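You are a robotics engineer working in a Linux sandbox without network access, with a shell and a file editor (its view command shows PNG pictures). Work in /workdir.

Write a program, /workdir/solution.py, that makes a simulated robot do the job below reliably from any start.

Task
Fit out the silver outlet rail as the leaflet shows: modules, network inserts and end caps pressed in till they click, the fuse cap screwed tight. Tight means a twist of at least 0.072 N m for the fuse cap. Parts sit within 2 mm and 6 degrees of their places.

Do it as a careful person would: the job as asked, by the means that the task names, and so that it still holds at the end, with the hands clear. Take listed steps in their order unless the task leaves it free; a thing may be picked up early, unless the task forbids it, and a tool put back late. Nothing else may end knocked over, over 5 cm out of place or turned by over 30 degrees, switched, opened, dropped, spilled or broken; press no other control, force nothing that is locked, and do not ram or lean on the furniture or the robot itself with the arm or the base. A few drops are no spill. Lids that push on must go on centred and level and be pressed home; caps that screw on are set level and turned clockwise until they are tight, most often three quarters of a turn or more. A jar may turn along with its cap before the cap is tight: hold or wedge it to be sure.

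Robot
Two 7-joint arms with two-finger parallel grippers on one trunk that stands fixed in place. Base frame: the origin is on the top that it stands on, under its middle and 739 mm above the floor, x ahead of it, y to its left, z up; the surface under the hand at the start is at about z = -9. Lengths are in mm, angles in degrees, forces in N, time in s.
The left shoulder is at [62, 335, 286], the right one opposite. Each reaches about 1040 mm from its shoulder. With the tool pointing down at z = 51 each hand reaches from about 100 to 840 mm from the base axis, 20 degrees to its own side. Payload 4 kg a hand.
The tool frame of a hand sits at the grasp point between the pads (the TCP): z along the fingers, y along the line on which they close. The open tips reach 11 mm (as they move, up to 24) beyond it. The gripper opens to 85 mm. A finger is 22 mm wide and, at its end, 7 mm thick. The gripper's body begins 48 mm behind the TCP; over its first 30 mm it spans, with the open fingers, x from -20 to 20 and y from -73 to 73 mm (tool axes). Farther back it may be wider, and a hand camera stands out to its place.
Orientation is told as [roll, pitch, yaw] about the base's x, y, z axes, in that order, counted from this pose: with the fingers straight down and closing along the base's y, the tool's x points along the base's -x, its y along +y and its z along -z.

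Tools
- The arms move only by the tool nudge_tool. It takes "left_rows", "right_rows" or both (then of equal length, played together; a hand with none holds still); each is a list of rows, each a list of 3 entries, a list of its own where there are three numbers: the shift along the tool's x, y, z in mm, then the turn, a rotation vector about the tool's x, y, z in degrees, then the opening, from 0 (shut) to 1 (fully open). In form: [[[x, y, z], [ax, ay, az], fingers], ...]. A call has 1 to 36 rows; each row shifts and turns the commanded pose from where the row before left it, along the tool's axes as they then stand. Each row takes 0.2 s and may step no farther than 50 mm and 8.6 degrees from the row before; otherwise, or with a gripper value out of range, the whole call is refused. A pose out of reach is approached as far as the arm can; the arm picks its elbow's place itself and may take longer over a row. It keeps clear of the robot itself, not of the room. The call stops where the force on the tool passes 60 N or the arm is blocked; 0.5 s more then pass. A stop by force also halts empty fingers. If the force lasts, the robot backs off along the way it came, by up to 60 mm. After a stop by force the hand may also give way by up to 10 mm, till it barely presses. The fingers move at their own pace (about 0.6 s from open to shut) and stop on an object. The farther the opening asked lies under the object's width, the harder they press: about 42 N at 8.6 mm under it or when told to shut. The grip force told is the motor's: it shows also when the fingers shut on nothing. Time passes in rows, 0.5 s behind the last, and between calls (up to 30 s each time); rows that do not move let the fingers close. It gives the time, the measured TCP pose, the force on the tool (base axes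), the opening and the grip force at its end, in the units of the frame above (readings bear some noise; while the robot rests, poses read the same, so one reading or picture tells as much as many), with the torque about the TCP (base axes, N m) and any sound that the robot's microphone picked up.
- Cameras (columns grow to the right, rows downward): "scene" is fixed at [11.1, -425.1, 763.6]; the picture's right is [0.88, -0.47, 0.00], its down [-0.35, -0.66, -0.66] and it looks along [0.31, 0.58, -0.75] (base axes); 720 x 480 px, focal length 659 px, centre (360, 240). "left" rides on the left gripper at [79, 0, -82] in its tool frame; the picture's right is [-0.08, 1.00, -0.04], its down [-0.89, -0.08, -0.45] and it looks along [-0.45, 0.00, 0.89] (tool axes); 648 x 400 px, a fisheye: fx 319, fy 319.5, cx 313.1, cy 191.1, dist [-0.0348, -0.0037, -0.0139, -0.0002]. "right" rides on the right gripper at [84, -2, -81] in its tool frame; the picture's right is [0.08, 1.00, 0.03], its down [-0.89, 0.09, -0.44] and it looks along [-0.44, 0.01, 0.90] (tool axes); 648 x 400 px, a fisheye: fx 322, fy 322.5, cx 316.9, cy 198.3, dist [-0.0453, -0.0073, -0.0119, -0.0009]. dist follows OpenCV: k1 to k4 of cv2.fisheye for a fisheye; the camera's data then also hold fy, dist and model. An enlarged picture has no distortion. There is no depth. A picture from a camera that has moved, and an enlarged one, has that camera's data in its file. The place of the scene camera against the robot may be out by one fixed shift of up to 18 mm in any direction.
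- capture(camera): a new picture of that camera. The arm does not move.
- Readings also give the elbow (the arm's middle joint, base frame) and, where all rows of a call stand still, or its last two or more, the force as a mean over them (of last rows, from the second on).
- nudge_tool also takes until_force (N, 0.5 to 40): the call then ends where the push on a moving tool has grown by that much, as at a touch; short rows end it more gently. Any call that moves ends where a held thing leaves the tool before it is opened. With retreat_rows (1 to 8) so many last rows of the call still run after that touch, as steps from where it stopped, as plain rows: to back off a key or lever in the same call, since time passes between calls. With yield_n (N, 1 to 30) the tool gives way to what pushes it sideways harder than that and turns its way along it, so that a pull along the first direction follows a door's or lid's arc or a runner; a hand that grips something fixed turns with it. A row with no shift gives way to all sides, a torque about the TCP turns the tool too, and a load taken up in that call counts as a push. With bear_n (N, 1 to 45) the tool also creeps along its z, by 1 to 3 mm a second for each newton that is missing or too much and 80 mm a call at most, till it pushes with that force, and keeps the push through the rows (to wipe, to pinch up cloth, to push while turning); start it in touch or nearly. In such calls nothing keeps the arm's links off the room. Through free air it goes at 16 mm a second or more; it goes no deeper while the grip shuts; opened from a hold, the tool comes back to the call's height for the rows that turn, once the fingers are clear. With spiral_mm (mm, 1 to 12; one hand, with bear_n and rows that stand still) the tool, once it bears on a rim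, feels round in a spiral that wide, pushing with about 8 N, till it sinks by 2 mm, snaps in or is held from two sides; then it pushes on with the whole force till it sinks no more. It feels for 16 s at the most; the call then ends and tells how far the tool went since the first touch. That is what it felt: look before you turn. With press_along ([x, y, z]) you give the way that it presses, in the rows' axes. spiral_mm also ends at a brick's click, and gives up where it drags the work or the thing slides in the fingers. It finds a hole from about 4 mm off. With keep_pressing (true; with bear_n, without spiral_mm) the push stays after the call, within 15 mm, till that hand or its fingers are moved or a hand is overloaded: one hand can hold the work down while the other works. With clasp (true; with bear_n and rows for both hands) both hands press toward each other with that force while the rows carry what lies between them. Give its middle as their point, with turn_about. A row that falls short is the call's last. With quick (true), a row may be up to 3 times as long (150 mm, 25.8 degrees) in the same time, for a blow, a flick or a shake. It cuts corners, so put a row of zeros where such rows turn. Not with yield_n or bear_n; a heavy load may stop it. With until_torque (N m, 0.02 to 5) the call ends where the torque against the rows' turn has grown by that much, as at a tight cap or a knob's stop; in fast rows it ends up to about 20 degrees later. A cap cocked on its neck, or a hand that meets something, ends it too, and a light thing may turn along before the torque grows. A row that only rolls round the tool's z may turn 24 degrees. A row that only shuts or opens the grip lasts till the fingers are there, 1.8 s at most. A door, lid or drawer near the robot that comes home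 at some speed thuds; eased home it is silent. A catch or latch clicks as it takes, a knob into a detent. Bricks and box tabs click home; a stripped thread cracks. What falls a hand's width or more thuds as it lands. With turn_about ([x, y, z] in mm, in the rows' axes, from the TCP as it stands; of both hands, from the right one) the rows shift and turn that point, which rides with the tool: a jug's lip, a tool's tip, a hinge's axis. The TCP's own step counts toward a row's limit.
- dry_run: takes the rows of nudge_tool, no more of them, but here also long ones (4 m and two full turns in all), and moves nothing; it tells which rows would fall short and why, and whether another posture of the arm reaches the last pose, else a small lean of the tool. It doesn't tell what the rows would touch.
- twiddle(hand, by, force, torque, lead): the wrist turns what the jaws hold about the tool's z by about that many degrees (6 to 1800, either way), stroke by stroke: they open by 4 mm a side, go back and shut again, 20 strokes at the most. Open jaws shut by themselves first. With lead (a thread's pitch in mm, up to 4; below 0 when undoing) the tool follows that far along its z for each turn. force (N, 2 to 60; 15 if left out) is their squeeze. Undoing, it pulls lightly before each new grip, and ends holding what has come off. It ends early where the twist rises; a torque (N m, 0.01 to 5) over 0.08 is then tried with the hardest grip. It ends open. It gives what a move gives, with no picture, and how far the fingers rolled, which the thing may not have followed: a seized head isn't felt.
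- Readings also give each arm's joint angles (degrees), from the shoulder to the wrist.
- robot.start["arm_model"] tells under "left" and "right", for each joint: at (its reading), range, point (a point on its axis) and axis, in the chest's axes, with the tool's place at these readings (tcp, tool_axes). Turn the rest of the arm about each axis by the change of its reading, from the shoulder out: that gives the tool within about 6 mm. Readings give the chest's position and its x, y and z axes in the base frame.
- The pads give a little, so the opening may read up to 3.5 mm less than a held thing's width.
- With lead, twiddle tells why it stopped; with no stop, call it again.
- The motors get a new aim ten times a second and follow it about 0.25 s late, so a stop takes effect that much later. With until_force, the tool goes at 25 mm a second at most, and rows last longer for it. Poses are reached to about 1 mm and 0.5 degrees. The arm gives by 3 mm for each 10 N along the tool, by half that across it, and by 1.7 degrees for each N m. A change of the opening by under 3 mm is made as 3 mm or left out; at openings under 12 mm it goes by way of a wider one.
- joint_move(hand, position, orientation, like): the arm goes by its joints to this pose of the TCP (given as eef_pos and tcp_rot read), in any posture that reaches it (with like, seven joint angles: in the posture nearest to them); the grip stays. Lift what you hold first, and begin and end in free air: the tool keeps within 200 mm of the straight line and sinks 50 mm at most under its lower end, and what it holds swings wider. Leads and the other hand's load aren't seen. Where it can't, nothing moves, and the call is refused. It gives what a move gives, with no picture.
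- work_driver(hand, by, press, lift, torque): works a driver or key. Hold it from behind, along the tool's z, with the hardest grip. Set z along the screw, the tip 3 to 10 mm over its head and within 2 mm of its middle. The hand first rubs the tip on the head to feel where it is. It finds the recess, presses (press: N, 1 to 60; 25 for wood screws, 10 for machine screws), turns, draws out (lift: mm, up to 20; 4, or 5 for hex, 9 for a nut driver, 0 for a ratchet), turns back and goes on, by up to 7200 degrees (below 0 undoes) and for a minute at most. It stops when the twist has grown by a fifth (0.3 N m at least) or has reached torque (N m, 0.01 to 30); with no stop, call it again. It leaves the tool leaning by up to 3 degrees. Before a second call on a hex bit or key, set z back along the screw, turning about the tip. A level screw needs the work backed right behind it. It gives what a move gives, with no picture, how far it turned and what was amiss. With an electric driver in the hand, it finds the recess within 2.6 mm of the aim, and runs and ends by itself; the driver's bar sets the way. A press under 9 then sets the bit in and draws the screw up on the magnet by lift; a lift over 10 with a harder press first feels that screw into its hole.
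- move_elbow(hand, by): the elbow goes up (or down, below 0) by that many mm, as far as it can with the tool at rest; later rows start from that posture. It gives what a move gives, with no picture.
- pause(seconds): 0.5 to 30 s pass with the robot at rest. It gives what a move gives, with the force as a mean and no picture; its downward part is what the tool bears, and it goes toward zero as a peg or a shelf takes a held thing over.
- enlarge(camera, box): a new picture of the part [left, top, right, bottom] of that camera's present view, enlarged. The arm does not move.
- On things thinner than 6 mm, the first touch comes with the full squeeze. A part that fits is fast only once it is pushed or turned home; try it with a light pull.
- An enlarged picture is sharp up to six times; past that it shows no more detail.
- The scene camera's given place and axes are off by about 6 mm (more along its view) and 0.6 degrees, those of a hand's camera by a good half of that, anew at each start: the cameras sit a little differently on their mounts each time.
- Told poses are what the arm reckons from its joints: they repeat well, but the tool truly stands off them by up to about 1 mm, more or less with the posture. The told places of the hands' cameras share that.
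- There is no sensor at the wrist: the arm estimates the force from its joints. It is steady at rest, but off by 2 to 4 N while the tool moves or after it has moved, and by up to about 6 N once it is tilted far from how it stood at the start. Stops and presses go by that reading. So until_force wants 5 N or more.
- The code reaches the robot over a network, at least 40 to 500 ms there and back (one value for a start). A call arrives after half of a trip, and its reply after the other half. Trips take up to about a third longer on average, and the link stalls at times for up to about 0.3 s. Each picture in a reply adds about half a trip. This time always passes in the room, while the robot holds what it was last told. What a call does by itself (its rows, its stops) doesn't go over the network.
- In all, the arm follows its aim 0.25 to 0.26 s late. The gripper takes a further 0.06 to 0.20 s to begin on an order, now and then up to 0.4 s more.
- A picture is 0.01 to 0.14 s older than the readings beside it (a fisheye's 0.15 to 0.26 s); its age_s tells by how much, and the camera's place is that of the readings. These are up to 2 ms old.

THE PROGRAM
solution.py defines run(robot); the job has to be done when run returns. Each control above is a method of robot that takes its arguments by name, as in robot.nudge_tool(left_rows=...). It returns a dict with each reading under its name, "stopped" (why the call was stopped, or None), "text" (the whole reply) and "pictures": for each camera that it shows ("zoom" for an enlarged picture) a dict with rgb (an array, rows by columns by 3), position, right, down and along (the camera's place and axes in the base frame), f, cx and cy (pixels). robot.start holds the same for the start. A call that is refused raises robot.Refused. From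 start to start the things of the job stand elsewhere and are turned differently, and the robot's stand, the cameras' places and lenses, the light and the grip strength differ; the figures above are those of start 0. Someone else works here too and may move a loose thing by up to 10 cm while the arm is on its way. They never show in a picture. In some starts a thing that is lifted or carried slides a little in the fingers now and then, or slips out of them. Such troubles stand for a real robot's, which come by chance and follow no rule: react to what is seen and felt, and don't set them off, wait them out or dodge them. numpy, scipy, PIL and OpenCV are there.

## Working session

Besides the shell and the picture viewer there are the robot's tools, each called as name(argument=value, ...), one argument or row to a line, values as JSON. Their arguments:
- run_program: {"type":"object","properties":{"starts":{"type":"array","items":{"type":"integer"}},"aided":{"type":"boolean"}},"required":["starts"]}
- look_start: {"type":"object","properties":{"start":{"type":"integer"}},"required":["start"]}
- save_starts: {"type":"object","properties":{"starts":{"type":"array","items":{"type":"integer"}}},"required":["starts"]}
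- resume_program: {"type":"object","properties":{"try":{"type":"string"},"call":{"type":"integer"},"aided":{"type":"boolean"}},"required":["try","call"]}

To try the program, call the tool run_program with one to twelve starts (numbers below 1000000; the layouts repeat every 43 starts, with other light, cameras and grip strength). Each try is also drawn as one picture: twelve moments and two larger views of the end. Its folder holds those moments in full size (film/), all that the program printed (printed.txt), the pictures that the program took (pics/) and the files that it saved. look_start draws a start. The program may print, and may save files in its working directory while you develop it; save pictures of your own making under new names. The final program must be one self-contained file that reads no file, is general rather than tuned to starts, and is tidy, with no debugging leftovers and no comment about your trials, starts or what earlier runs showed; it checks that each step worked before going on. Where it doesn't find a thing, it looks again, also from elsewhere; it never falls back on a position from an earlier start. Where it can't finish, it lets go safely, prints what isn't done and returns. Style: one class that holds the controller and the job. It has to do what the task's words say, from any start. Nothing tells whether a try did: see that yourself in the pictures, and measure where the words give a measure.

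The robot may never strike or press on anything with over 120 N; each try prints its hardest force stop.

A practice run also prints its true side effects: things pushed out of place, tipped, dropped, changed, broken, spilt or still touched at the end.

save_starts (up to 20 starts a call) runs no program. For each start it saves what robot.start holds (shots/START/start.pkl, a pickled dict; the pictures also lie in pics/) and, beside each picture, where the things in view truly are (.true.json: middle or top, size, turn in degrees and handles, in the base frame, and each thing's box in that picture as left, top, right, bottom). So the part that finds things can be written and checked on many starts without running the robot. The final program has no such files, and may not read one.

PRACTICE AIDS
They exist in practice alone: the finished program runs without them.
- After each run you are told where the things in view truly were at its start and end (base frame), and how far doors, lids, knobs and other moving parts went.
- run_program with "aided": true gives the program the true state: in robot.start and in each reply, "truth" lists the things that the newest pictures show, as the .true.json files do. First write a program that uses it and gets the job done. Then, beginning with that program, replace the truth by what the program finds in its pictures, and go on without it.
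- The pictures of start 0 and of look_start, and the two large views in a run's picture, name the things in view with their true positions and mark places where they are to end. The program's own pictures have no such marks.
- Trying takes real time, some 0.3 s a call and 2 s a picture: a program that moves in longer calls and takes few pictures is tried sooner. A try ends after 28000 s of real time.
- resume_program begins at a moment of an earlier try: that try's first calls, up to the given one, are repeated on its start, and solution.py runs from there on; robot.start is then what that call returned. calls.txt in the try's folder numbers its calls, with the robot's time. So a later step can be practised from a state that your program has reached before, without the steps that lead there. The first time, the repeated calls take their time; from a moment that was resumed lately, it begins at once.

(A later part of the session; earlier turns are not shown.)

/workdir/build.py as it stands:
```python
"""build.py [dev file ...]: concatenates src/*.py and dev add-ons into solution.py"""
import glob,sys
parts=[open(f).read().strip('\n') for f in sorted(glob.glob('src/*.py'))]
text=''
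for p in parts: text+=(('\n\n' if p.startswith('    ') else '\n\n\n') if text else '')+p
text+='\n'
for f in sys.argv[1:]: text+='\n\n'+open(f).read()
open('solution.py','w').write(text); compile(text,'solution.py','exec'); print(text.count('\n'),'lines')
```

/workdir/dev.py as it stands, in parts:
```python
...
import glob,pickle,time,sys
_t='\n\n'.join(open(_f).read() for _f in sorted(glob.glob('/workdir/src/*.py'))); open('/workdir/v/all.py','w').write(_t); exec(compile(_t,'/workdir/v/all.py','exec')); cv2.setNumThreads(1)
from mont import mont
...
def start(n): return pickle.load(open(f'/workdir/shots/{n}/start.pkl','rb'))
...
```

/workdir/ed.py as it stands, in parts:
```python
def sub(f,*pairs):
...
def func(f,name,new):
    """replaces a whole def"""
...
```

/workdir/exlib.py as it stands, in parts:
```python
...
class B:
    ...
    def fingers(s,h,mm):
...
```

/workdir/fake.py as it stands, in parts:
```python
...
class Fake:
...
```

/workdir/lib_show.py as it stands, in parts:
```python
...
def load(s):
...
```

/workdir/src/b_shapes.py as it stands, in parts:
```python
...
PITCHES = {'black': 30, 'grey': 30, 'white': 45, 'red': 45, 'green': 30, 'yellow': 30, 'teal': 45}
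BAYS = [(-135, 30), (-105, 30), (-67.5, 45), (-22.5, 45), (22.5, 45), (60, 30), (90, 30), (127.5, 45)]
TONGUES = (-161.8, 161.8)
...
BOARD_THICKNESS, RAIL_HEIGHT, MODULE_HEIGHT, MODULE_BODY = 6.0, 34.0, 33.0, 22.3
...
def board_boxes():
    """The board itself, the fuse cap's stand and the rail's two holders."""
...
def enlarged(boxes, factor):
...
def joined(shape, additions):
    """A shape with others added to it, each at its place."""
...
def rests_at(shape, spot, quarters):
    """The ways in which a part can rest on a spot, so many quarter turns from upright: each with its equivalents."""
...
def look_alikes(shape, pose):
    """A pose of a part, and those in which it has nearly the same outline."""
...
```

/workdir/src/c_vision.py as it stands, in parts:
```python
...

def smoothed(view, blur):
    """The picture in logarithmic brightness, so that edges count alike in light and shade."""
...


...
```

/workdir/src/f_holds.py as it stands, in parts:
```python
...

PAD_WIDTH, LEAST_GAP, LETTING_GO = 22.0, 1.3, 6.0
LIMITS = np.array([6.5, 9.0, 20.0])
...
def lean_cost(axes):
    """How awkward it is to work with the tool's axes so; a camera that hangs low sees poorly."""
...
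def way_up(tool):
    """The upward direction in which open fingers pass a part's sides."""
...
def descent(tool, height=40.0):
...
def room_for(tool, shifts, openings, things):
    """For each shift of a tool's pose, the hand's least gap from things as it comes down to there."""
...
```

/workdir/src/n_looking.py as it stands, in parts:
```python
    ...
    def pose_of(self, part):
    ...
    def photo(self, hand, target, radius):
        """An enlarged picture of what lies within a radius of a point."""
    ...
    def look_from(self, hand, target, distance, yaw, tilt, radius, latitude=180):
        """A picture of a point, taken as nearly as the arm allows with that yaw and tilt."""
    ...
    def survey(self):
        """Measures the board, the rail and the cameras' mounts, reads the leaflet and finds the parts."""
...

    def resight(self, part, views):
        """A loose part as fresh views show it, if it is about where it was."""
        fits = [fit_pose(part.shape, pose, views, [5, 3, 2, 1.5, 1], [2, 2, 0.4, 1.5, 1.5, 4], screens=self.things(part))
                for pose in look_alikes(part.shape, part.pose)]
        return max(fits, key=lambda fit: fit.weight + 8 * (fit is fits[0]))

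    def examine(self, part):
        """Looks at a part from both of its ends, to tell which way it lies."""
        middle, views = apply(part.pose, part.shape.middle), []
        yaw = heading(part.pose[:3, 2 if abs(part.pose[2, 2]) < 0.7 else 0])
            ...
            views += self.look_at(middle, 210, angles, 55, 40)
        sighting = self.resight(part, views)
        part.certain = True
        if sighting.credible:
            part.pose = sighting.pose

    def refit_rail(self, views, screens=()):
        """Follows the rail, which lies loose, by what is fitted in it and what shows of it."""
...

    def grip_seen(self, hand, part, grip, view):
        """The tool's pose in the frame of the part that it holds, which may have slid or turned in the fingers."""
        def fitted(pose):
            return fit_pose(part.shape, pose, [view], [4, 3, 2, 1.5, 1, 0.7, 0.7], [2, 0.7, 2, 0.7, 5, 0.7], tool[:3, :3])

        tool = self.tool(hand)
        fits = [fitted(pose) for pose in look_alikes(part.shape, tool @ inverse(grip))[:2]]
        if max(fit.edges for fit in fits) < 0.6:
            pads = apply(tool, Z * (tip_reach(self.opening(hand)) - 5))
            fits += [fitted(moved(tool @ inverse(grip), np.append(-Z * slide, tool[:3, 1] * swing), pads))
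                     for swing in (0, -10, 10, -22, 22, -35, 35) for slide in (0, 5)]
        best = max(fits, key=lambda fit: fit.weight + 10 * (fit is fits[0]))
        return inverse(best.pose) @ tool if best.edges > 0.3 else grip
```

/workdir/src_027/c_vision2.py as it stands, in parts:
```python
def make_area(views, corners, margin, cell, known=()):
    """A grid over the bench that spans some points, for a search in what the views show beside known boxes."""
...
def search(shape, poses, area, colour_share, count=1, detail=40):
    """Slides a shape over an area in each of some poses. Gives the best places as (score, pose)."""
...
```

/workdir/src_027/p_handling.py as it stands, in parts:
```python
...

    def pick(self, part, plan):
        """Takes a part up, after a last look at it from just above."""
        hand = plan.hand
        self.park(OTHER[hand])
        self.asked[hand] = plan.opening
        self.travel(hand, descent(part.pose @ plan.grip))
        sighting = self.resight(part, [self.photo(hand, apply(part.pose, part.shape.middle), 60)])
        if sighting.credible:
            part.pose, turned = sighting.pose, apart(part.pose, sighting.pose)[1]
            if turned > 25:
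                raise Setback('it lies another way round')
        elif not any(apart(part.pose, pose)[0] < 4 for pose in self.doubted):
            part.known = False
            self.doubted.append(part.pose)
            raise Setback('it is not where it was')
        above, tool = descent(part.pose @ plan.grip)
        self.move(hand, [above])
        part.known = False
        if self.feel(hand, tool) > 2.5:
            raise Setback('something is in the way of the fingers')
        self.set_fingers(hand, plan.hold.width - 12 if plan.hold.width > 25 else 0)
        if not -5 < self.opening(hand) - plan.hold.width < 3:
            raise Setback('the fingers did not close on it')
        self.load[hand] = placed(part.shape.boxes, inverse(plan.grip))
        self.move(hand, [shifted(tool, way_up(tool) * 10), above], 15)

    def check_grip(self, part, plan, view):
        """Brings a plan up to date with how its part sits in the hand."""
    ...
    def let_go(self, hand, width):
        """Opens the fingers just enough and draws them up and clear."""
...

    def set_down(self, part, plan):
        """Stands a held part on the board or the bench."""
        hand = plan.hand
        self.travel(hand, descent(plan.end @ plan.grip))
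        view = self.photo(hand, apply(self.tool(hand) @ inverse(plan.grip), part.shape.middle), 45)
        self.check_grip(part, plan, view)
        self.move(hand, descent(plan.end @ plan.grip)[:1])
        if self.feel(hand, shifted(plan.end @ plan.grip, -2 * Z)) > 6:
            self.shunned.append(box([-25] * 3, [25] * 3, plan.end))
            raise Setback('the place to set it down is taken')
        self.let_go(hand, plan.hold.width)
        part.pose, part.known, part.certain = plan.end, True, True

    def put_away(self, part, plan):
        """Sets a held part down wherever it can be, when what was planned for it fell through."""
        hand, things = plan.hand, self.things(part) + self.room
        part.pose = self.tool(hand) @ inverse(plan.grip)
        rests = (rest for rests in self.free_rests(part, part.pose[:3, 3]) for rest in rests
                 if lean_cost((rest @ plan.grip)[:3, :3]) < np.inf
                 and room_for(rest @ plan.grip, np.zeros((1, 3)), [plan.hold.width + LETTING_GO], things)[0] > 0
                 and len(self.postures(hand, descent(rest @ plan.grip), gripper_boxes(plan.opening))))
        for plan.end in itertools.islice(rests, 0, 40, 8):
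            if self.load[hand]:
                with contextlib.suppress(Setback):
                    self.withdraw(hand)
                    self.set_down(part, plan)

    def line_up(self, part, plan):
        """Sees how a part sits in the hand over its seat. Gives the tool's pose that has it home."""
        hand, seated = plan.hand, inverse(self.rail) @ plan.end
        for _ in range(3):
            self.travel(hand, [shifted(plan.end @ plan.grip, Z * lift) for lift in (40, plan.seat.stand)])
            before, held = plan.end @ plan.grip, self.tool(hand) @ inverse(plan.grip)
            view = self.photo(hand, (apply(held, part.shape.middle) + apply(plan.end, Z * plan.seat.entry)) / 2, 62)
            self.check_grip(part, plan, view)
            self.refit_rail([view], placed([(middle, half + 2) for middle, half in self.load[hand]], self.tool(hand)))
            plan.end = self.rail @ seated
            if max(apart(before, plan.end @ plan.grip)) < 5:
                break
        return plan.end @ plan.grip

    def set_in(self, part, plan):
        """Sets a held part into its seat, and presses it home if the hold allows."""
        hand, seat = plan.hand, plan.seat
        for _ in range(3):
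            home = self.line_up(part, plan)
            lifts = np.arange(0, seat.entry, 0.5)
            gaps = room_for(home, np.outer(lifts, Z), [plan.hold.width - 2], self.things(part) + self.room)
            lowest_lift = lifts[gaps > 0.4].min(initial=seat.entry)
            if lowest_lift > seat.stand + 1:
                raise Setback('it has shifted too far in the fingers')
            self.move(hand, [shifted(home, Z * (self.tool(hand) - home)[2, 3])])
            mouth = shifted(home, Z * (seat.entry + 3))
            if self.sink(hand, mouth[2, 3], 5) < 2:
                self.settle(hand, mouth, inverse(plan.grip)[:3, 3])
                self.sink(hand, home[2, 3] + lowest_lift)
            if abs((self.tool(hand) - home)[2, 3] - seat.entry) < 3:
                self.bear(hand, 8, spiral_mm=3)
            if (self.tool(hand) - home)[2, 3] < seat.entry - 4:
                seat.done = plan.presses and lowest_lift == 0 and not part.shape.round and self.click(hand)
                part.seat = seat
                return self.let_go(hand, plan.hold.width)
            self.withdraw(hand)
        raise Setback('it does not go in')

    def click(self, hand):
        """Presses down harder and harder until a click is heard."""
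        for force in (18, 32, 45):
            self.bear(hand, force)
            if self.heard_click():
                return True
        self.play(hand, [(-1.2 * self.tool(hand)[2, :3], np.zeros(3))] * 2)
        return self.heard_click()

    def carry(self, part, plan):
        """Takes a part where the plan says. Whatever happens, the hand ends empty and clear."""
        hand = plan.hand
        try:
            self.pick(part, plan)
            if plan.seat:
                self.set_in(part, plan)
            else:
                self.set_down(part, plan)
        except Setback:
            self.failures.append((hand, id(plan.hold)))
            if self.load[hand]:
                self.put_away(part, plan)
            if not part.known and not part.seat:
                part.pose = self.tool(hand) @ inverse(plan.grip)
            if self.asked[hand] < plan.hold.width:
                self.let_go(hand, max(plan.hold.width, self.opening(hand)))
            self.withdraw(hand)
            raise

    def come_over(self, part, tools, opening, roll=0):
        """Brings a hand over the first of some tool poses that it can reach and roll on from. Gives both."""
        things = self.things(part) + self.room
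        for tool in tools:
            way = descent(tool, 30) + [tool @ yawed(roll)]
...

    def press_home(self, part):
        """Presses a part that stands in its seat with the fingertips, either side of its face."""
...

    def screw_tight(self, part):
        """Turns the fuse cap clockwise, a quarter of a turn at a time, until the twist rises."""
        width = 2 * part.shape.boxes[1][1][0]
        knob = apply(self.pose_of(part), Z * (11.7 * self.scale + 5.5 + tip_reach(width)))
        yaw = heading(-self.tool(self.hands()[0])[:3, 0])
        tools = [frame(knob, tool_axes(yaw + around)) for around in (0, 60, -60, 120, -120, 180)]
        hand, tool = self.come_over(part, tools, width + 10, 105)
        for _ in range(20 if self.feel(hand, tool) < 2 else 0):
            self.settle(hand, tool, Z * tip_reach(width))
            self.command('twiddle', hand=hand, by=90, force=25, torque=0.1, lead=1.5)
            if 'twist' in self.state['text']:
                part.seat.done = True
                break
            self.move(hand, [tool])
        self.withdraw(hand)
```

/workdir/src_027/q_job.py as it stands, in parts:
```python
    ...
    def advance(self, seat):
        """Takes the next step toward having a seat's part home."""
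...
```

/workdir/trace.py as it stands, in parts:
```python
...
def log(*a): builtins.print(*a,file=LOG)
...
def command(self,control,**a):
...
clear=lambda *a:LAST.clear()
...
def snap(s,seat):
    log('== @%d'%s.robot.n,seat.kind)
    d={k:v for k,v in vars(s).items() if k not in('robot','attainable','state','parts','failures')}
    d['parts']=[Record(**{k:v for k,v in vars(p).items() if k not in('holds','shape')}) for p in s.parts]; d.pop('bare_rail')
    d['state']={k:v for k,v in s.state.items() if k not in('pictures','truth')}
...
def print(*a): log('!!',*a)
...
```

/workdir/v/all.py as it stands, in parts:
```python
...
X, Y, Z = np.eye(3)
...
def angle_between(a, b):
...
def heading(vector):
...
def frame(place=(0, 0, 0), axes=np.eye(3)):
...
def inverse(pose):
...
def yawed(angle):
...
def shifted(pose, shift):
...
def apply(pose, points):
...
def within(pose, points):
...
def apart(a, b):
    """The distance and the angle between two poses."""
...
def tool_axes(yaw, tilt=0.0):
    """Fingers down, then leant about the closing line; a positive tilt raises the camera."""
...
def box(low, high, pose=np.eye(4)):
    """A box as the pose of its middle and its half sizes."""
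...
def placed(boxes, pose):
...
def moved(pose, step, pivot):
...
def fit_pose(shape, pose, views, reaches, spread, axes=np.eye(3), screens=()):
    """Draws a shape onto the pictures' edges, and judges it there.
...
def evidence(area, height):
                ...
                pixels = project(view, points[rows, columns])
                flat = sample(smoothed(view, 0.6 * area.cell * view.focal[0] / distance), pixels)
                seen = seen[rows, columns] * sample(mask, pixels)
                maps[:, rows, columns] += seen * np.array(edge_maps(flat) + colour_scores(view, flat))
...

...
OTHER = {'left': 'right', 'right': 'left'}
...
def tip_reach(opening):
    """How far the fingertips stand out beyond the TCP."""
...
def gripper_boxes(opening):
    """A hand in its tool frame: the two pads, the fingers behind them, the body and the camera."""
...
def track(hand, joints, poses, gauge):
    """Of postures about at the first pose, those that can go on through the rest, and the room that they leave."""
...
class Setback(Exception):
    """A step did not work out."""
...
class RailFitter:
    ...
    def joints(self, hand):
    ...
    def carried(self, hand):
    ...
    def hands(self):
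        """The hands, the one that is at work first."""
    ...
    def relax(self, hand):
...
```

```bash
cd /workdir; python - <<'E'
from ed import *
F='p_handling.py'
func(F,'pick','''
    def pick(self, part, plan):
        """Takes a part up, after a last look at it from just above."""
        hand = plan.hand
        self.set_fingers(hand, plan.opening)
        self.travel(hand, plan.poses)
        sighting = self.resight(part, [self.photo(hand, apply(part.pose, part.shape.middle), 60)])
        if sighting.credible:
            part.pose, turned = sighting.pose, apart(part.pose, sighting.pose)[1]
            if turned > 25:
                raise Setback('it lies another way round')
        elif not any(apart(part.pose, pose)[0] < 4 for pose in self.doubted):
            part.known = False
            self.doubted.append(part.pose)
            raise Setback('it is not where it was')
        above, tool = descent(part.pose @ plan.grip)
        self.move(hand, [self.raised(above, self.carried(hand)), above])
        part.known = False
        if self.feel(hand, tool) > 2.5:
            raise Setback('something is in the way of the fingers')
        self.set_fingers(hand, plan.hold.width - 12 if plan.hold.width > 25 else 0)
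        if not -5 < self.opening(hand) - plan.hold.width < 3:
            raise Setback('the fingers did not close on it')
        plan.grip = plan.grip @ frame(within(tool, self.tool(hand)[:3, 3]) * [1, 0, 1])
        self.load[hand] = placed(part.shape.boxes, inverse(plan.grip))
        self.move(hand, [shifted(tool, way_up(tool) * 10), above], 15)
''')
func(F,'set_down','''
    def set_down(self, part, plan):
        """Stands a held part on the board or the bench."""
        hand = plan.hand
        self.travel(hand, descent(plan.end @ plan.grip))
        view = self.photo(hand, apply(self.tool(hand) @ inverse(plan.grip), part.shape.middle), 45)
        self.check_grip(part, plan, view)
        self.move(hand, descent(plan.end @ plan.grip)[:1])
        if self.feel(hand, shifted(plan.end @ plan.grip, -2 * Z)) > 8:
            self.shunned.append(box([-25] * 3, [25] * 3, plan.end))
            raise Setback('the place to set it down is taken')
        self.let_go(hand, plan.hold.width)
        part.pose, part.known = plan.end, True
''')
func(F,'put_away','''
    def put_away(self, part, plan):
        """Sets a held part down wherever it can be, when what was planned for it fell through."""
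        def trouble(end):
            return 60 * lean_cost((end @ plan.grip)[:3, :3]) + apart(end @ plan.grip, here)[1]

        def suits(tool):
            return room_for(tool, 2 * Z[None], [plan.hold.width + LETTING_GO], things)[0] > 0 and len(
                self.postures(hand, descent(shifted(tool, 5 * Z)), gripper_boxes(plan.hold.width)))

        hand, here, things = plan.hand, self.tool(plan.hand), self.things(part) + self.room
        for spot in self.free_spots(part, here[:3, 3]):
            ends = [end for quarters in range(3) for rest in rests_at(part.shape, spot, quarters) for end in rest]
            ends = (end for end in sorted(ends, key=trouble) if trouble(end) < np.inf and suits(end @ plan.grip))
            for plan.end in itertools.islice(ends, bool(self.load[hand])):
                with contextlib.suppress(Setback):
                    self.set_down(part, plan)
''')
func(F,'line_up','''
    def line_up(self, part, plan):
        """Sees how a part sits in the hand over its seat. Gives the tool's pose that has it home."""
        hand, seated = plan.hand, inverse(self.rail) @ plan.end
        for attempt in range(3):
            self.travel(hand, [shifted(plan.end @ plan.grip, Z * lift) for lift in (40, plan.seat.stand)])
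            before, held = plan.end @ plan.grip, self.tool(hand) @ inverse(plan.grip)
            view = self.photo(hand, (apply(held, part.shape.middle) + apply(plan.end, Z * plan.seat.entry)) / 2, 62)
            self.check_grip(part, plan, view)
            lost = not self.refit_rail(hand, [view], [self.rail]) and attempt == 0
            if lost:
                self.find_rail(hand)
            plan.end = self.rail @ seated
            if not lost and max(apart(before, plan.end @ plan.grip)) < 5:
                break
        return plan.end @ plan.grip
''')
func(F,'set_in','''
    def set_in(self, part, plan):
        """Sets a held part into its seat, and presses it home if the hold allows."""
        hand, seat = plan.hand, plan.seat
        for _ in range(3):
            home = self.line_up(part, plan)
            lifts = np.arange(0, seat.entry, 0.5)
            gaps = room_for(home, np.outer(lifts, Z), [plan.hold.width - 2], self.things(part) + self.room)
            lowest_lift = lifts[gaps > 0.4].min(initial=seat.entry)
            if lowest_lift > seat.stand + 1:
                raise Setback('it has shifted too far in the fingers')
            self.move(hand, [shifted(home, self.rail[:3, :3] @ seat.aside + Z * (self.tool(hand) - home)[2, 3])])
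            mouth, self.clicked = shifted(home, Z * (seat.entry + 3)), False
            if self.sink(hand, mouth[2, 3], 5) < 2:
                self.settle(hand, mouth, inverse(plan.grip)[:3, 3])
                self.sink(hand, home[2, 3] + lowest_lift)
            if -4 <= (self.tool(hand) - home)[2, 3] - seat.entry < 3:
                self.bear(hand, 8, spiral_mm=3)
            if (self.tool(hand) - home)[2, 3] < seat.entry - 4:
                part.seat = seat
                if plan.presses and lowest_lift == 0 and not part.shape.round:
                    self.click(hand)
                seat.done = self.clicked and not part.shape.round
                return self.let_go(hand, plan.hold.width)
            self.withdraw(hand)
        raise Setback('it does not go in')
''')
func(F,'click','''
    def click(self, hand):
        """Presses down harder and harder until a click is heard."""
        for force in (18, 32, 45):
            if not self.clicked:
                self.bear(hand, force)
        if not self.clicked:
            self.play(hand, [(-1.2 * self.tool(hand)[2, :3], np.zeros(3))] * 2)
''')
func(F,'carry','''
    def carry(self, part, plan):
        """Takes a part where the plan says. Whatever happens, the hand ends empty and clear."""
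        hand = plan.hand
        try:
            self.pick(part, plan)
            if plan.seat:
                self.set_in(part, plan)
            else:
                self.set_down(part, plan)
        except Setback:
            part.failures.append(plan)
            if self.load[hand] and not part.seat:
                part.certain = False
                self.put_away(part, plan)
            if self.load[hand] and not part.seat:
                self.sink(hand, self.board[2, 3] - 10, 5)
            if not part.known:
                part.pose = self.tool(hand) @ inverse(plan.grip)
            if self.asked[hand] < plan.hold.width:
                self.let_go(hand, max(plan.hold.width, self.opening(hand)))
            self.withdraw(hand)
            raise
''')
sub(F,"                        self.park(OTHER[hand])\n","")
func(F,'press_home','''
    def unseat(self, part):
        """Gives up the belief that a part stands properly in its seat."""
        part.pose, part.known = self.pose_of(part), False
        part.seat.presses, part.seat = 0, None
        raise Setback('it does not stand in its seat')

    def press_home(self, part):
        """Presses a part that stands in its seat with the fingertips; a module either side of its face."""
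        seat, module = part.seat, part.kind in PITCHES
        top = self.pose_of(part) @ frame(Z * (MODULE_HEIGHT * self.scale if module else 2 * part.shape.middle[2]))
        opening = 33 * self.scale * module
        tools = [top @ frame(X * aside, tool_axes(yaw, tilt))
                 @ frame([np.sign(tilt) * PAD_WIDTH / 2, 0, -tip_reach(opening)])
                 for tilt in (0, 10, -10, 20, -20, 30, -30, 40) for yaw in range(0, 360, 180 if module else 90)
                 for aside in (0, -3, 3)]
        here = self.tool(self.hands()[0])
        hand, tool = self.come_over(part, sorted(tools, key=lambda tool: 20 * angle_between(tool[:3, 2], -Z)
                                                 + round(apart(tool, here)[1])), opening)
        self.settle(hand, tool, Z * tip_reach(opening))
        self.clicked, seat.presses = False, seat.presses + 1
        self.sink(hand, tool[2, 3] - 4, 4)
        there = self.clicked or -3 < (self.tool(hand) - tool)[2, 3] < seat.entry - 2
        if there:
            self.click(hand)
            seat.done = self.clicked or abs(self.tool(hand) - tool)[2, 3] < 0.75 * seat.presses
        self.relax(hand)
        self.withdraw(hand)
        if not seat.done and (not there or seat.presses > 2):
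            self.unseat(part)
''')
func(F,'screw_tight','''
    def screw_tight(self, part):
        """Turns the fuse cap clockwise, a quarter of a turn at a time, until the twist has risen twice running."""
        width = 2 * part.shape.boxes[1][1][0]
        knob = apply(self.pose_of(part), Z * (11.7 * self.scale + 3.5 + tip_reach(width)))
        yaw = heading(-self.tool(self.hands()[0])[:3, 0])
        tools = [frame(knob, tool_axes(yaw + around)) for around in (0, 60, -60, 120, -120, 180)]
        hand, tool = self.come_over(part, tools, width + 10, 105)
        if self.feel(hand, tool) < 2:
            self.settle(hand, tool, Z * tip_reach(width))
            self.set_fingers(hand, width - 7)
        there, rises = -4.5 < self.opening(hand) - width < 2, 0
        self.set_fingers(hand, width + 10)
        for _ in range(30 * there):
            spare = self.gauge(hand, self.room, self.carried(hand), 0)
            if rises == 2 or len(track(hand, self.joints(hand)[None], [tool, tool @ yawed(95)], spare)[0]) == 0:
                break
            self.move(hand, [tool])
            self.settle(hand, tool, Z * tip_reach(width))
            self.command('twiddle', hand=hand, by=90, force=25, torque=TIGHT, lead=1)
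            rises = rises + 1 if 'rose to the torque' in self.state['text'] else 0
        part.seat.done = rises == 2
        self.withdraw(hand)
        if not there:
            self.unseat(part)
''')
sub('f_holds.py',"PAD_WIDTH, LEAST_GAP, LETTING_GO = 22.0, 1.3, 6.0","PAD_WIDTH, LEAST_GAP, LETTING_GO, TIGHT = 22.0, 1.3, 6.0, 0.1")
N='n_looking.py'
func(N,'resight','''
    def resight(self, part, views):
        """A loose part as fresh views show it, if it is about where it was."""
        def fitted(pose):
            return fit_pose(part.shape, pose, views, [5, 3, 2, 1.5, 1], [2, 2, 0.4, 1.5, 1.5, 4], screens=others)

        others = self.things(part)
        return likeliest(part.shape, part.pose, fitted, 20 if part.certain else 5)
''')
sub(N,"""        sighting = self.resight(part, views)
        part.certain = True
""","""        sighting, part.certain = self.resight(part, views), True
""")
func(N,'refit_rail','''
    def fitted_rail(self):
        """The rail's shape with all that is home in it."""
        return joined(self.bare_rail, [(part.shape, part.seat.place) for part in self.parts
                                       if part.seat and part.seat.done])

    def refit_rail(self, hand, views, guesses):
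        """Follows the rail, which lies loose, by what is fitted in it and what shows of it past a hand's load."""
        screens = placed(enlarged(board_boxes()[2:], self.scale), self.board)
        screens += placed([(middle, half + 2) for middle, half in self.load[hand]], self.tool(hand))
        screens += [piece for part in self.parts if part.known and not part.seat
                    for piece in placed(part.shape.boxes, part.pose)]
        shape, fits = self.fitted_rail(), []
        for reaches, spread in (([2, 1.5, 1, 0.7], 1), ([9, 7, 5, 3, 2, 1.5, 1, 0.7], 5)):
            fits += [fit_pose(shape, guess, views, reaches, [spread, spread, 0.01, 0.01, 0.01, spread / 3],
                              screens=screens) for guess in guesses]
        best = max(fits, key=lambda fit: fit.edges - 0.002 * min(apart(fit.pose, self.rail)[0], 50))
        if best.edges > 0.3:
            self.board, self.rail = best.pose @ inverse(self.rail) @ self.board, best.pose
        return best.edges > 0.3

    def find_rail(self, hand):
        """Looks for the rail from farther off, around where it was."""
        middle, yaw = self.rail[:3, 3], heading(-self.tool(hand)[:3, 0])
        views = [self.look_from(hand, apply(self.rail, X * along), 280, yaw, 10, 150) for along in (-80, 80)]
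        area = make_area(views, [middle], 300 * self.scale, 2.5)
        area.grid[..., 2] = middle[2]
        poses = [frame(axes=self.rail[:3, :3]) @ yawed(yaw) for yaw in range(-20, 21)]
        found = search(self.fitted_rail(), poses, area, 0.3, 4, 130)
        self.refit_rail(hand, views, [self.rail] + [pose for _, pose in found])
''')
func(N,'grip_seen','''
    def grip_seen(self, hand, part, grip, view):
        """The tool's pose in the frame of the part that it holds, which may have slid or turned in the fingers."""
        def fitted(pose):
            return fit_pose(part.shape, pose, [view], [4, 3, 2, 1.5, 1, 0.7, 0.7], [2, 0.7, 2, 0.7, 5, 0.7], axes)

        tool = self.tool(hand)
        held, axes = tool @ inverse(grip), tool[:3, :3]
        fits = [likeliest(part.shape, held, fitted, 20, 2)]
        if fits[0].edges < 0.6:
            pads = apply(tool, Z * (tip_reach(self.opening(hand)) - 5))
            fits += [fitted(moved(held, np.append(-Z * slide, axes[:, 1] * swing), pads))
                     for swing in (0, -10, 10, -22, 22, -35, 35) for slide in (0, 5)]
        best = max(fits, key=lambda fit: fit.weight + 10 * (fit is fits[0]))
        return inverse(best.pose) @ tool if best.edges > 0.3 else grip
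''')
open('src/c_vision2.py','a').write('''

def likeliest(shape, pose, fitted, doubt, ways=4):
    """The fit of a part's pose, unless that of a look-alike has more weight, by more than the doubt."""
    alikes = look_alikes(shape, pose)[:ways]
    fits = [fitted(alike) for alike in alikes]
    best = max(range(len(fits)), key=lambda index: fits[index].weight)
    if best:
        fits[0] = max(fits[0], fitted(fits[best].pose @ inverse(alikes[best]) @ pose), key=lambda fit: fit.weight)
    return fits[best if fits[best].weight > fits[0].weight + doubt else 0]
''')
func('q_job.py','fit_out','''
    def complete(self, seat):
        """Works at a seat until its part is home, if the module that holds the seat is."""
        ready = all(other.done for other in self.seats if other.kind == HOSTS.get(seat.kind))
        for _ in range(12 * ready):
            try:
                if not seat.done:
                    self.advance(seat)
            except Setback as setback:
                print(f'{seat.kind}: {setback}')

    def fit_out(self):
        """Does the job, comes back to what has not worked, and ends with the hands clear."""
        for _ in range(3):
            try:
                if not self.seats:
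                    self.survey()
            except Setback as setback:
                print(setback)
        for seat in self.seats * 3:
            self.complete(seat)
        for hand in self.berths:
            with contextlib.suppress(Setback):
                self.park(hand)
        left = [seat.kind for seat in self.seats if not seat.done] if self.seats else ['everything']
        print(f'Not done: {", ".join(left)}.' if left else 'The rail is fitted out.')
''')
sub('b_shapes.py',"BAYS = [","HOSTS = {'fuse cap': 'grey', 'insert': 'teal'}\nBAYS = [")
sub('/workdir/trace.py',"'state','parts','failures')","'state','parts','memo')","not in('holds','shape')})","not in('holds','shape','failures')},failures=[])")
E
python build.py; cat t_short.py; cat /tmp/o1 /tmp/o2 | sed -E 's/ (ins|end|bla|gre|fus|red|whi|tea|yel) [lr] [^;]*;/./g' | sort -n
```

```text
1987 lines
def short(s,o,b):
    s.seats=[x for x in s.seats if x.kind in('grey','teal','fuse cap','insert','end cap')]
wrap('survey',short)
def limit(s,seat):
    if s.state['time']>1100: raise SystemExit
wrap('advance',None,limit)
0 cpu 30 t 253 j 42|.....
1 cpu 12 t 224 j 18|.....
2 cpu 29 t 333 j 59|.......
3 cpu 27 t 262 j 44|......
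4 cpu 26 t 219 j 26|......
5 cpu 24 t 268 j 39|.......
6 cpu 20 t 186 j 14|.. FAIL insert no hand can take it;..
7 cpu 27 t 281 j 32|........
8 cpu 25 t 287 j 46|........
9 cpu 26 t 212 j 18|.......
```

```bash
cd /workdir; cat t_tour.py; sleep 500; cat /tmp/o1 /tmp/o2 | sed -E 's/ (ins|end|bla|gre|fus|red|whi|tea|yel) [lr] [^;]*;/./g' | sort -n | tail -n +11
```

```text
from fake import *
for n in range(int(sys.argv[1]),87,2):
    f=Fake(n); b=RailFitter(f); _,b.board,b.scale=true_room(n); b.ceiling=70; t=time.time()
    b.furnish(b.board @ frame([0, 145, 0], turn(X * 60)), 320)
    k=[len(b.tour(h)) for h in ('right','left')]
    print(n,k,''.join(f.calls),'%.0fs t%.0f'%(time.time()-t,f.t),[int(f.q[h][1]) for h in MIRROR])
10 cpu 20 t 212 j 28|....
11 cpu 33 t 278 j 53|.......
12 cpu 44 t 366 j 71|......... J3
13 cpu 31 t 263 j 27|........
14 cpu 27 t 298 j 54|........
15 cpu 89 t 225 j 17|.......
16 cpu 37 t 294 j 50|.....
17 cpu 17 t 220 j 24|....
18 cpu 23 t 263 j 44|.......
19 cpu 18 t 231 j 34|......
20 cpu 23 t 262 j 34|... J1...
21 cpu 35 t 262 j 37|........
22 cpu 32 t 266 j 40|.......
23 cpu 26 t 260 j 40|......
24 cpu 105 t 244 j 21|...........
25 cpu 33 t 244 j 42|......
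26 cpu 31 t 267 j 41|......
27 cpu 36 t 255 j 36|.......
28 cpu 41 t 285 j 30|...... J1...
29 cpu 24 t 225 j 27|.......
30 cpu 56 t 328 j 59|.........
31 cpu 26 t 307 j 52|.......
32 cpu 23 t 207 j 22|......
33 cpu 25 t 282 j 54|.....
35 cpu 24 t 255 j 44|....
37 cpu 29 t 272 j 38|.......
39 cpu 30 t 317 j 54|........
```

```bash
cd /workdir; timeout 200 python t_tour.py 1 2>&1 | awk '{j=gsub(/j/,"j",$4); print $1,$2,$3,"j"j,$5,$6,$7,$8}' | head -24 | paste - - ;  cat /tmp/o1 /tmp/o2 | sed -E 's/ (ins|end|bla|gre|fus|red|whi|tea|yel) [lr] [^;]*;/./g' | sort -n | tail -n 9; grep "^6 " /tmp/o1; python build.py trace.py
```

```text
1 [6, 6] j15 1s t102 [19, 15]	3 [6, 6] j21 1s t115 [77, 21]
5 [6, 6] j16 2s t81 [21, 25]	7 [6, 6] j19 1s t96 [74, 28]
9 [6, 6] j18 1s t81 [74, 36]	11 [6, 6] j20 1s t79 [19, 29]
13 [6, 6] j16 1s t109 [82, 13]	15 [6, 6] j27 4s t126 [-47, 26]
17 [6, 6] j19 2s t104 [72, 23]	19 [6, 6] j22 1s t80 [32, 39]
21 [6, 6] j18 1s t106 [72, 40]	23 [6, 6] j19 1s t87 [79, 28]
25 [6, 6] j28 1s t121 [66, 32]	27 [6, 6] j27 2s t122 [72, 35]
29 [6, 6] j19 1s t109 [82, 25]	31 [6, 6] j17 1s t87 [80, 23]
33 [6, 6] j16 1s t90 [38, 31]	35 [6, 6] j21 1s t96 [80, 23]
37 [6, 6] j20 1s t103 [79, 33]	39 [6, 6] j26 2s t125 [79, 35]
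41 [6, 6] j28 3s t114 [83, 35]	43 [6, 6] j31 1s t134 [80, 24]
45 [6, 6] j10 1s t69 [-1, 36]	47 [6, 6] j31 1s t114 [29, 35]
32 cpu 23 t 207 j 22|......
33 cpu 25 t 282 j 54|.....
34 cpu 39 t 264 j 33|.........
35 cpu 24 t 255 j 44|....
36 cpu 20 t 189 j 10|.......
37 cpu 29 t 272 j 38|.......
38 cpu 23 t 233 j 23|.....
39 cpu 30 t 317 j 54|........
41 cpu 37 t 340 j 69|........
6 cpu 20 t 186 j 14| ins l 0>0 a190 c2 D1; ins l 45>-45 a87 c6 D0; FAIL insert no hand can take it; end l -40>50 a190 c5; end l -35>55 a181 c4 D0;
2073 lines
```

run_program(
  starts=[100,101,102,103,104,105,106,107,108,109],
  aided=true,
)

```text
start 100: the simulator could not run this start; take another

start 101: the simulator could not run this start; take another

start 102: the simulator could not run this start; take another

start 103: the program did not end by itself; ended at 168 s after 52 calls; force stops 0; side effects: none; picture: runs/028_start103/film.png
truly, at the start (base frame, mm): black switch module middle [326.0, -48.0, 19.0], turned 100.0 degrees; grey fuse module middle [390.0, 229.0, 18.0], turned -94.0 degrees; white mains module middle [392.0, 112.0, 18.0], turned 166.0 degrees; white mains module middle [442.0, 44.0, 16.0], turned 101.0 degrees; red backup module middle [322.0, 305.0, 18.0], turned -120.0 degrees; green charger module middle [321.0, 105.0, 18.0], turned -160.0 degrees; yellow video module middle [306.0, 172.0, 18.0], turned -100.0 degrees; teal data module middle [302.0, 30.0, 18.0], turned 12.0 degrees; fuse cap middle [420.0, -172.0, 15.0], turned 124.0 degrees; network insert middle [368.0, -82.0, 12.0], turned 52.0 degrees; blue end cap middle [276.0, 241.0, 11.0], turned -1.0 degrees; network insert middle [316.0, -178.0, 9.0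], turned -7.0 degrees; blue end cap middle [457.0, -107.0, 11.0], turned -15.0 degrees; outlet rail leaflet middle [561.0, 196.0, 129.0], turned -80.0 degrees; teal t-shirt middle [358.0, -349.0, 38.0], its own corners (two of the hem, then the upper outer ends) [[500.0, -368.0, -2.0], [361.0, -367.0, -2.0], [429.0, -258.0, -1.0], [441.0, -414.0, -3.0]], the middle of its top edge [219.0, -365.0, 6.0], 13% lying open; outlet kit board middle [304.0, 64.0, 5.0], turned -80.0 degrees
truly, at the end (base frame, mm): black switch module middle [326.0, -48.0, 19.0], turned 100.0 degrees; grey fuse module middle [390.0, 229.0, 18.0], turned -94.0 degrees; white mains module middle [392.0, 112.0, 18.0], turned 166.0 degrees; white mains module middle [442.0, 44.0, 16.0], turned 101.0 degrees; red backup module middle [322.0, 305.0, 18.0], turned -120.0 degrees; green charger module middle [321.0, 105.0, 18.0], turned -160.0 degrees; yellow video module middle [306.0, 172.0, 18.0], turned -100.0 degrees; teal data module middle [302.0, 30.0, 18.0], turned 12.0 degrees; fuse cap middle [420.0, -172.0, 15.0], turned 124.0 degrees; network insert middle [368.0, -82.0, 12.0], turned 52.0 degrees; blue end cap middle [276.0, 241.0, 11.0], turned -1.0 degrees; network insert middle [316.0, -178.0, 9.0], turned -7.0 degrees; blue end cap middle [457.0, -107.0, 11.0], turned -15.0 degrees; outlet kit board middle [304.0, 64.0, 5.0], turned -80.0 degrees; outlet rail middle [234.0, 51.0, 18.0], turned -80.0 degrees; teal t-shirt middle [358.0, -349.0, 38.0], its own corners (two of the hem, then the upper outer ends) [[500.0, -368.0, -2.0], [361.0, -367.0, -2.0], [429.0, -258.0, -1.0], [441.0, -414.0, -3.0]], the middle of its top edge [219.0, -365.0, 6.0], 13% lying open

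start 104: the simulator could not run this start; take another

start 105: the simulator could not run this start; take another

start 106: the program did not end by itself; ended at 154 s after 48 calls; force stops 0; side effects: none; picture: runs/028_start106/film.png
truly, at the start (base frame, mm): black switch module middle [267.0, 112.0, 22.0], turned 11.0 degrees; grey fuse module middle [398.0, 199.0, 18.0], turned 139.0 degrees; white mains module middle [260.0, 220.0, 20.0], turned 175.0 degrees; white mains module middle [369.0, 16.0, 20.0], turned 67.0 degrees; red backup module middle [290.0, 16.0, 20.0], turned -102.0 degrees; green charger module middle [318.0, -39.0, 20.0], turned 113.0 degrees; yellow video module middle [338.0, 191.0, 20.0], turned -21.0 degrees; teal data module middle [369.0, 105.0, 20.0], turned -59.0 degrees; fuse cap middle [392.0, -109.0, 17.0], turned 154.0 degrees; network insert middle [324.0, -91.0, 15.0], turned 7.0 degrees; blue end cap middle [385.0, 329.0, 11.0], turned 8.0 degrees; network insert middle [313.0, -219.0, 6.0], turned 1.0 degrees; blue end cap middle [359.0, -158.0, 13.0], turned -64.0 degrees; outlet rail leaflet middle [570.0, 102.0, 131.0], turned -81.0 degrees; outlet kit board middle [279.0, 54.0, 7.0], turned -82.0 degrees; outlet rail middle [207.0, 44.0, 21.0], turned -82.0 degrees
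truly, at the end (base frame, mm): black switch module middle [267.0, 112.0, 22.0], turned 11.0 degrees; grey fuse module middle [398.0, 199.0, 18.0], turned 139.0 degrees; white mains module middle [260.0, 220.0, 20.0], turned 175.0 degrees; white mains module middle [369.0, 16.0, 20.0], turned 67.0 degrees; red backup module middle [290.0, 16.0, 20.0], turned -102.0 degrees; green charger module middle [318.0, -39.0, 20.0], turned 113.0 degrees; yellow video module middle [338.0, 191.0, 20.0], turned -21.0 degrees; teal data module middle [369.0, 105.0, 20.0], turned -59.0 degrees; fuse cap middle [392.0, -109.0, 17.0], turned 154.0 degrees; network insert middle [324.0, -91.0, 15.0], turned 7.0 degrees; blue end cap middle [385.0, 329.0, 11.0], turned 8.0 degrees; network insert middle [313.0, -219.0, 6.0], turned 1.0 degrees; blue end cap middle [359.0, -158.0, 13.0], turned -64.0 degrees; outlet rail leaflet middle [570.0, 102.0, 131.0], turned -81.0 degrees; outlet kit board middle [279.0, 54.0, 7.0], turned -82.0 degrees; outlet rail middle [207.0, 44.0, 21.0], turned -82.0 degrees

start 107: the simulator could not run this start; take another

start 108: the simulator could not run this start; take another

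start 109: the simulator could not run this start; take another
```

```bash
cd /workdir; ls -d runs/028*; for d in runs/028*; do echo $d; ls $d | tr '\n' ' '; tail -3 $d/printed.txt; tail -2 $d/log.txt | cut -c1-200; done; free -m; ps aux --sort=-rss | head -5 | cut -c1-200; dmesg 2>/dev/null | tail -5; cat /sys/fs/cgroup/memory.events /sys/fs/cgroup/memory.peak 2>/dev/null
```

```text
runs/028_start100
runs/028_start101
runs/028_start102
runs/028_start103
runs/028_start104
runs/028_start105
runs/028_start106
runs/028_start107
runs/028_start108
runs/028_start109
runs/028_start100
log.txt pics printed.txt solution.py views.pkl #42 130s move<travel nudge l rows=15 [206.1, -26.3, 114.6] [0.2, -0.3, 91.4] F [0.8, -2.1, 0.2] op 85.2 
#43 144s move<travel nudge l rows=21 [438.5, -271.8, 241.5] [0.0, -15.2, -23.8] F [-0.8, 0.2, -0.6] op 85.2 
runs/028_start101
log.txt pics printed.txt solution.py views.pkl #35 134s assume<swing joint l [359.6, -107.2, 233.0] [0.1, 14.8, -89.6] F [0.0, -0.2, -0.5] op 85.2 q [-105  -48 -139   57  -18   94 -132] dq 8 
#36 136s move<travel nudge l rows=2 [361.1, -107.5, 232.8] [0.1, 14.8, -89.7] F [-0.6, 0.2, -0.5] op 85.2 
runs/028_start102
log.txt pics printed.txt solution.py views.pkl #51 155s assume<swing joint l [453.6, -251.7, 233.3] [-0.1, -15.0, -13.5] F [-1.3, 0.9, 0.6] op 85.2 q [ 44  70 -93  39  94 102 112] dq 8 
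#52 156s move<travel nudge l rows=2 [453.4, -251.4, 234.4] [-0.1, -15.0, -13.5] F [-1.3, 0.5, -0.1] op 85.2 
runs/028_start103
calls.txt film film.png log.txt pics printed.txt s0043.pkl solution.py views.pkl   @50 resight black 0.87/0.92/259 0.45/0.74/44 moved 1.1 0.5 tilt 0 err [-0.7  1.3 -1. ] tilt 0 yaw 100.0
#37 165s move<pick nudge r rows=2 [324.5, -47.2, 87.7] [-0.1, -0.3, 100.2] F [0.1, 0.6, -0.6] op 64.5 
runs/028_start104
log.txt pics printed.txt solution.py views.pkl #28 114s assume<swing joint l [476.6, -56.3, 240.7] [0.2, -14.9, -7.8] F [0.8, 0.3, -1.3] op 85.2 q [ 42  31  -9  80  17  60 130] dq 0 
#29 115s move<travel nudge l rows=2 [475.9, -56.3, 242.1] [-0.4, -15.2, -7.6] F [0.3, -0.5, -1.5] op 85.2 
runs/028_start105
log.txt pics printed.txt s0039.pkl s0060.pkl solution.py views.pkl #45 196s move<withdraw nudge l rows=1 [256.1, -4.1, 93.7] [0.1, 0.1, 175.1] F [0.2, -1.0, 0.3] op 36.0 
== @60 grey
runs/028_start106
calls.txt film film.png log.txt pics printed.txt s0046.pkl solution.py views.pkl   plan 1s black right seat press w 28 cost 2.6 lean 0>0 tilt 0>0
#34 151s set_fingers<pick nudge r rows=1 [572.5, -362.7, 259.1] [-25.0, 17.2, 166.5] F [-1.2, 0.0, -0.3] op 43.1 
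runs/028_start107
log.txt pics printed.txt solution.py views.pkl #32 162s assume<swing joint l [481.2, -101.7, 236.3] [0.0, -14.8, 3.2] F [-1.0, -0.6, 0.3] op 85.1 q [ 22  56 -76  68  69  91  91] dq 4 
#33 164s move<travel nudge l rows=2 [481.1, -101.7, 236.2] [0.0, -14.8, 3.2] F [-1.0, -0.5, 0.3] op 85.1 
runs/028_start108
log.txt pics printed.txt solution.py views.pkl #52 181s assume<swing joint l [408.6, -251.8, 234.7] [0.1, -15.1, 1.2] F [-0.6, -0.4, 0.6] op 85.1 q [ 48  70 -93  40  95 107  93] dq 8 
#53 186s move<travel nudge l rows=2 [408.6, -251.7, 234.2] [0.1, -15.1, 1.2] F [-0.4, -0.2, 0.7] op 85.1 
runs/028_start109
log.txt pics printed.txt s0043.pkl s0056.pkl solution.py views.pkl == @56 black
  plan 247s black left seat press w 29 cost 2.3 lean 0>0 tilt 0>0
               total        used        free      shared  buff/cache   available
Mem:            3984         317        3723          13         136        3667
Swap:              0           0           0
USER       PID %CPU %MEM    VSZ   RSS TTY      STAT START   TIME COMMAND
root         1  0.3  0.3  66068 14040 ?        S<Ll 16:43   1:04 /process_api --firecracker-init --addr 0.0.0.0:2024 --max-ws-buffer-size 32768 --block-local-connections --log-vsock-port 5002 --contro
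agent     9737  0.0  0.1   7112  4236 ?        R    22:03   0:00 ps aux --sort=-rss
agent      449  0.0  0.0   6416  3648 ?        Ss   16:44   0:00 bash /dev/fd/3
```

```bash
cd /workdir; cat vw.py; python - <<'E'
from PIL import Image; import glob
print([Image.open(f).size for f in sorted(glob.glob('runs/028_start103/pics/*.png'))[:20]])
E
du -sh runs; df -h /workdir | tail -1; grep -v "^#" runs/028_start105/log.txt | cut -c1-400; cat runs/028_start105/printed.txt | head
```

```text
from dev import *
import json,pic,re
def kind_of(name):
    if 'end cap' in name: return 'end cap'
    if 'insert' in name: return 'insert'
    if name=='fuse cap': return name
    if 'module' in name: return name.split()[0]
def views_of(run,only=None):
    F=pic.files('runs/'+run); out={}
    for c,cam,told,pose,grey,blind,tool,op,truth in pickle.load(open('runs/%s/views.pkl'%run,'rb')):
        if only is not None and c not in only: continue
        p=json.load(open(F[c][:-3]+'json')); p['rgb']=cv2.imread(F[c])[...,::-1].copy(); v=make_view(p,cam,blind); v.pose,v.grey,v.tool,v.opening,v.truth=pose,grey,tool,op,truth; out[c]=v
    return out
[(648, 400), (648, 400), (720, 480), (648, 648), (648, 648), (648, 648), (648, 648), (648, 648), (648, 648), (648, 648), (648, 648), (648, 648), (648, 648), (648, 648), (648, 648), (648, 648), (648, 648)]
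1.3G	runs
/dev/vda        252G  3.3G   78G   5% /
  @39 spot 22s black [344 -87  19] t1; grey [452 -32  17] t1; white [ 421 -205   17] t0; white [384  97  18] t0; red [ 310 -182   17] t1; green [ 341 -245   17] t1; yellow [378   5  17] t0; teal [ 454 -130   16] t0; fuse cap [ 414 -288   13] t1; insert [ 330 -308   12] t0?; insert [ 271 -403    9] t91; end cap [ 371 -328   10] t91?; end cap [479  39   7] t81?;
== @39 black
  plan 0s black left seat press w 30 cost 2.1 lean 1>0 tilt 1>0
  @44 resight black 0.80/0.83/187 0.27/0.59/-95 moved 0.7 0.7 tilt 1 err [-0.7 -0.3 -0.4] tilt 0 yaw -93.0
  @50 grip black 0.77/0.90/153 0.21/0.67/-83 2 best 0.77 d [-0.6  0.2  0.6] [ 0.2  0.2 -0. ] err [-1.1  0.2 -1.4] tilt 0 yaw -95.0
  @50 rail 0.86/0.64/262 0.86/0.64/266 d [ 0.  -0.5  0. ] yaw -94.99 err [-0.7 -0.6 -0.5] tilt 0 yaw -95.0
  home [257.   -2.9  63.1] mouth 86.2
== @60 grey
```

```bash
cd /workdir; grep -n "smoothed\|sample(" src/*.py | cut -c1-170; python - <<'E'
from ed import *
func('c_vision.py','sample','''
def values_at(image, pixels):
    """The image's values at a two-dimensional array of pixel places."""
    return cv2.remap(image, np.float32(pixels), None, cv2.INTER_LINEAR, borderMode=cv2.BORDER_REPLICATE)
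''')
func('c_vision.py','smoothed','''
def sample(view, blur, pixels):
    """Values of the blurred picture in logarithmic brightness, so that edges count alike in light and shade."""
    level = max(0, round(2 * np.log2(blur / 0.8)))
    stride = 2 ** max(0, (level - 1) // 2)
    if level not in view.cache:
        blurred = cv2.GaussianBlur(np.float32(view.rgb), (0, 0), 0.8 * 2 ** (level / 2))[::stride, ::stride]
        view.cache[level] = np.uint16(np.log(blurred + 40) * 10000)
    return values_at(view.cache[level], pixels / stride) * np.float32(1e-4)
''')
import re,glob
for f in glob.glob('src/*.py'):
    t=open(f).read(); t=t.replace('sample(mask, pixels)','values_at(mask, pixels)')
    t=t.replace('sample(smoothed(view, 0.6 * area.cell * view.focal[0] / distance), pixels)','sample(view, 0.6 * area.cell * view.focal[0] / distance, pixels)')
    t=re.sub(r'sample\(smoothed\(view, ([\w.]+)\),',r'sample(view, \1,',t); open(f,'w').write(t)
sub('/workdir/trace.py',"log('== @%d'%s.robot.n,seat.kind)","import resource; log('== @%d'%s.robot.n,seat.kind,'%.0fs'%s.state['time'],*(['%dMB'%(resource.getrusage(0).ru_maxrss/1e3)] if seat.kind=='end cap' else []))")
E
grep -n "smoothed" src/*.py; cat > t_surv.py <<'E'
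from fake import *
from vw import views_of
import resource
run=sys.argv[1]; k=int(run.split('start')[1])
import json,pic
F=sorted(glob.glob('runs/%s/pics/*.png'%run))
f=Fake(k%43)
for p in F[:3]:
    c=p.split('_')[-1][:-4]; d=json.load(open(p[:-3]+'json')); d['rgb']=cv2.imread(p)[...,::-1].copy(); f.start['pictures'][c]=d
b=RailFitter(f); V=list(views_of(run).values())[:13]
for v in V: v.pose=v.told
b.tour=lambda h:[v for v in V[:12] if v.camera==h]; b.look_at=lambda *a:V[12:13]
m=lambda:resource.getrusage(0).ru_maxrss//1000
print(m()); t=time.time(); b.survey(); print(m(),time.time()-t,b.rail[:3,3],b.scale,[(p.kind,apply(p.pose,p.shape.middle).round()) for p in b.parts])
E
python t_surv.py 028_start103
```

```text
src/c_vision.py:31:def sample(image, pixels):
src/c_vision.py:36:def smoothed(view, blur):
src/c_vision.py:79:    strips = [sample(smoothed(view, blur), line + along[:, None] * aside) for aside in (-1, -0.5, 0, 0.5, 1)]
src/c_vision.py:199:    """How well samples of a smoothed picture match each colour, measured against the board's grey."""
src/c_vision.py:219:            samples = sample(smoothed(view, 0.8), project(view, points[seen])[None])[0]
src/c_vision2.py:28:                flat = sample(smoothed(view, 0.6 * area.cell * view.focal[0] / distance), pixels)
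src/c_vision2.py:29:                seen = seen[rows, columns] * sample(mask, pixels)
src/c_vision2.py:113:        return sample(smoothed(view, 1.2), project(view, apply(leaflet, PLAN_ON_LEAFLET + points * PLAN_SCALE)))
src/n_looking.py:47:            samples = sample(smoothed(view, 2), project(view, points)[None])
src/c_vision.py:201:    """How well samples of a smoothed picture match each colour, measured against the board's grey."""
117
614 39.43038749694824 [233.96  51.82   1.24] 0.9429207878032886 [('black', array([326., -48.,  18.])), ('grey', array([390., 229.,  17.])), ('white', array([441.,  45.,  15.])), ('white', array([393., 112.,  17.])), ('red', array([322., 305.,  18.])), ('green', array([321., 106.,  16.])), ('yellow', array([306., 172.,  17.])), ('teal', array([302.,  30.,  17.])), ('fuse cap', array([ 420., -172.,   13.])), ('insert', array([369., -82.,  12.])), ('insert', array([ 316., -178.,    8.])), ('end cap', array([276., 242.,  10.])), ('end cap', array([ 457., -107.,   10.]))]
```

```bash
cd /workdir; cat > /tmp/m.py <<'E'
src=open('/workdir/t_surv.py').read().replace("print(m()); t=","""
def w(n):
    g=globals()[n]
    def h(*a,**k):
        o=g(*a,**k); x=m()
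        if x>w.last+15: print(n,x, sum(i.nbytes for v in V for i in v.cache.values())//1e6); w.last=x
        return o
    import dev; setattr(dev,n,h)
w.last=0
for n in 'board_guesses find_board calibrate find_leaflet read_order sightings holds_of part_shape elbow_range leeway evidence'.split(): w(n)
t=""")
import sys; sys.path.insert(0,'/workdir'); exec(src)
E
python /tmp/m.py 028_start103 | cut -c1-100
```

```text
evidence 147 0.0
evidence 163 0.0
leeway 543 0.0
leeway 615 0.0
615 42.72604155540466 [233.96  51.82   1.24] 0.9429207878032886 [('black', array([326., -48.,  18.])
```

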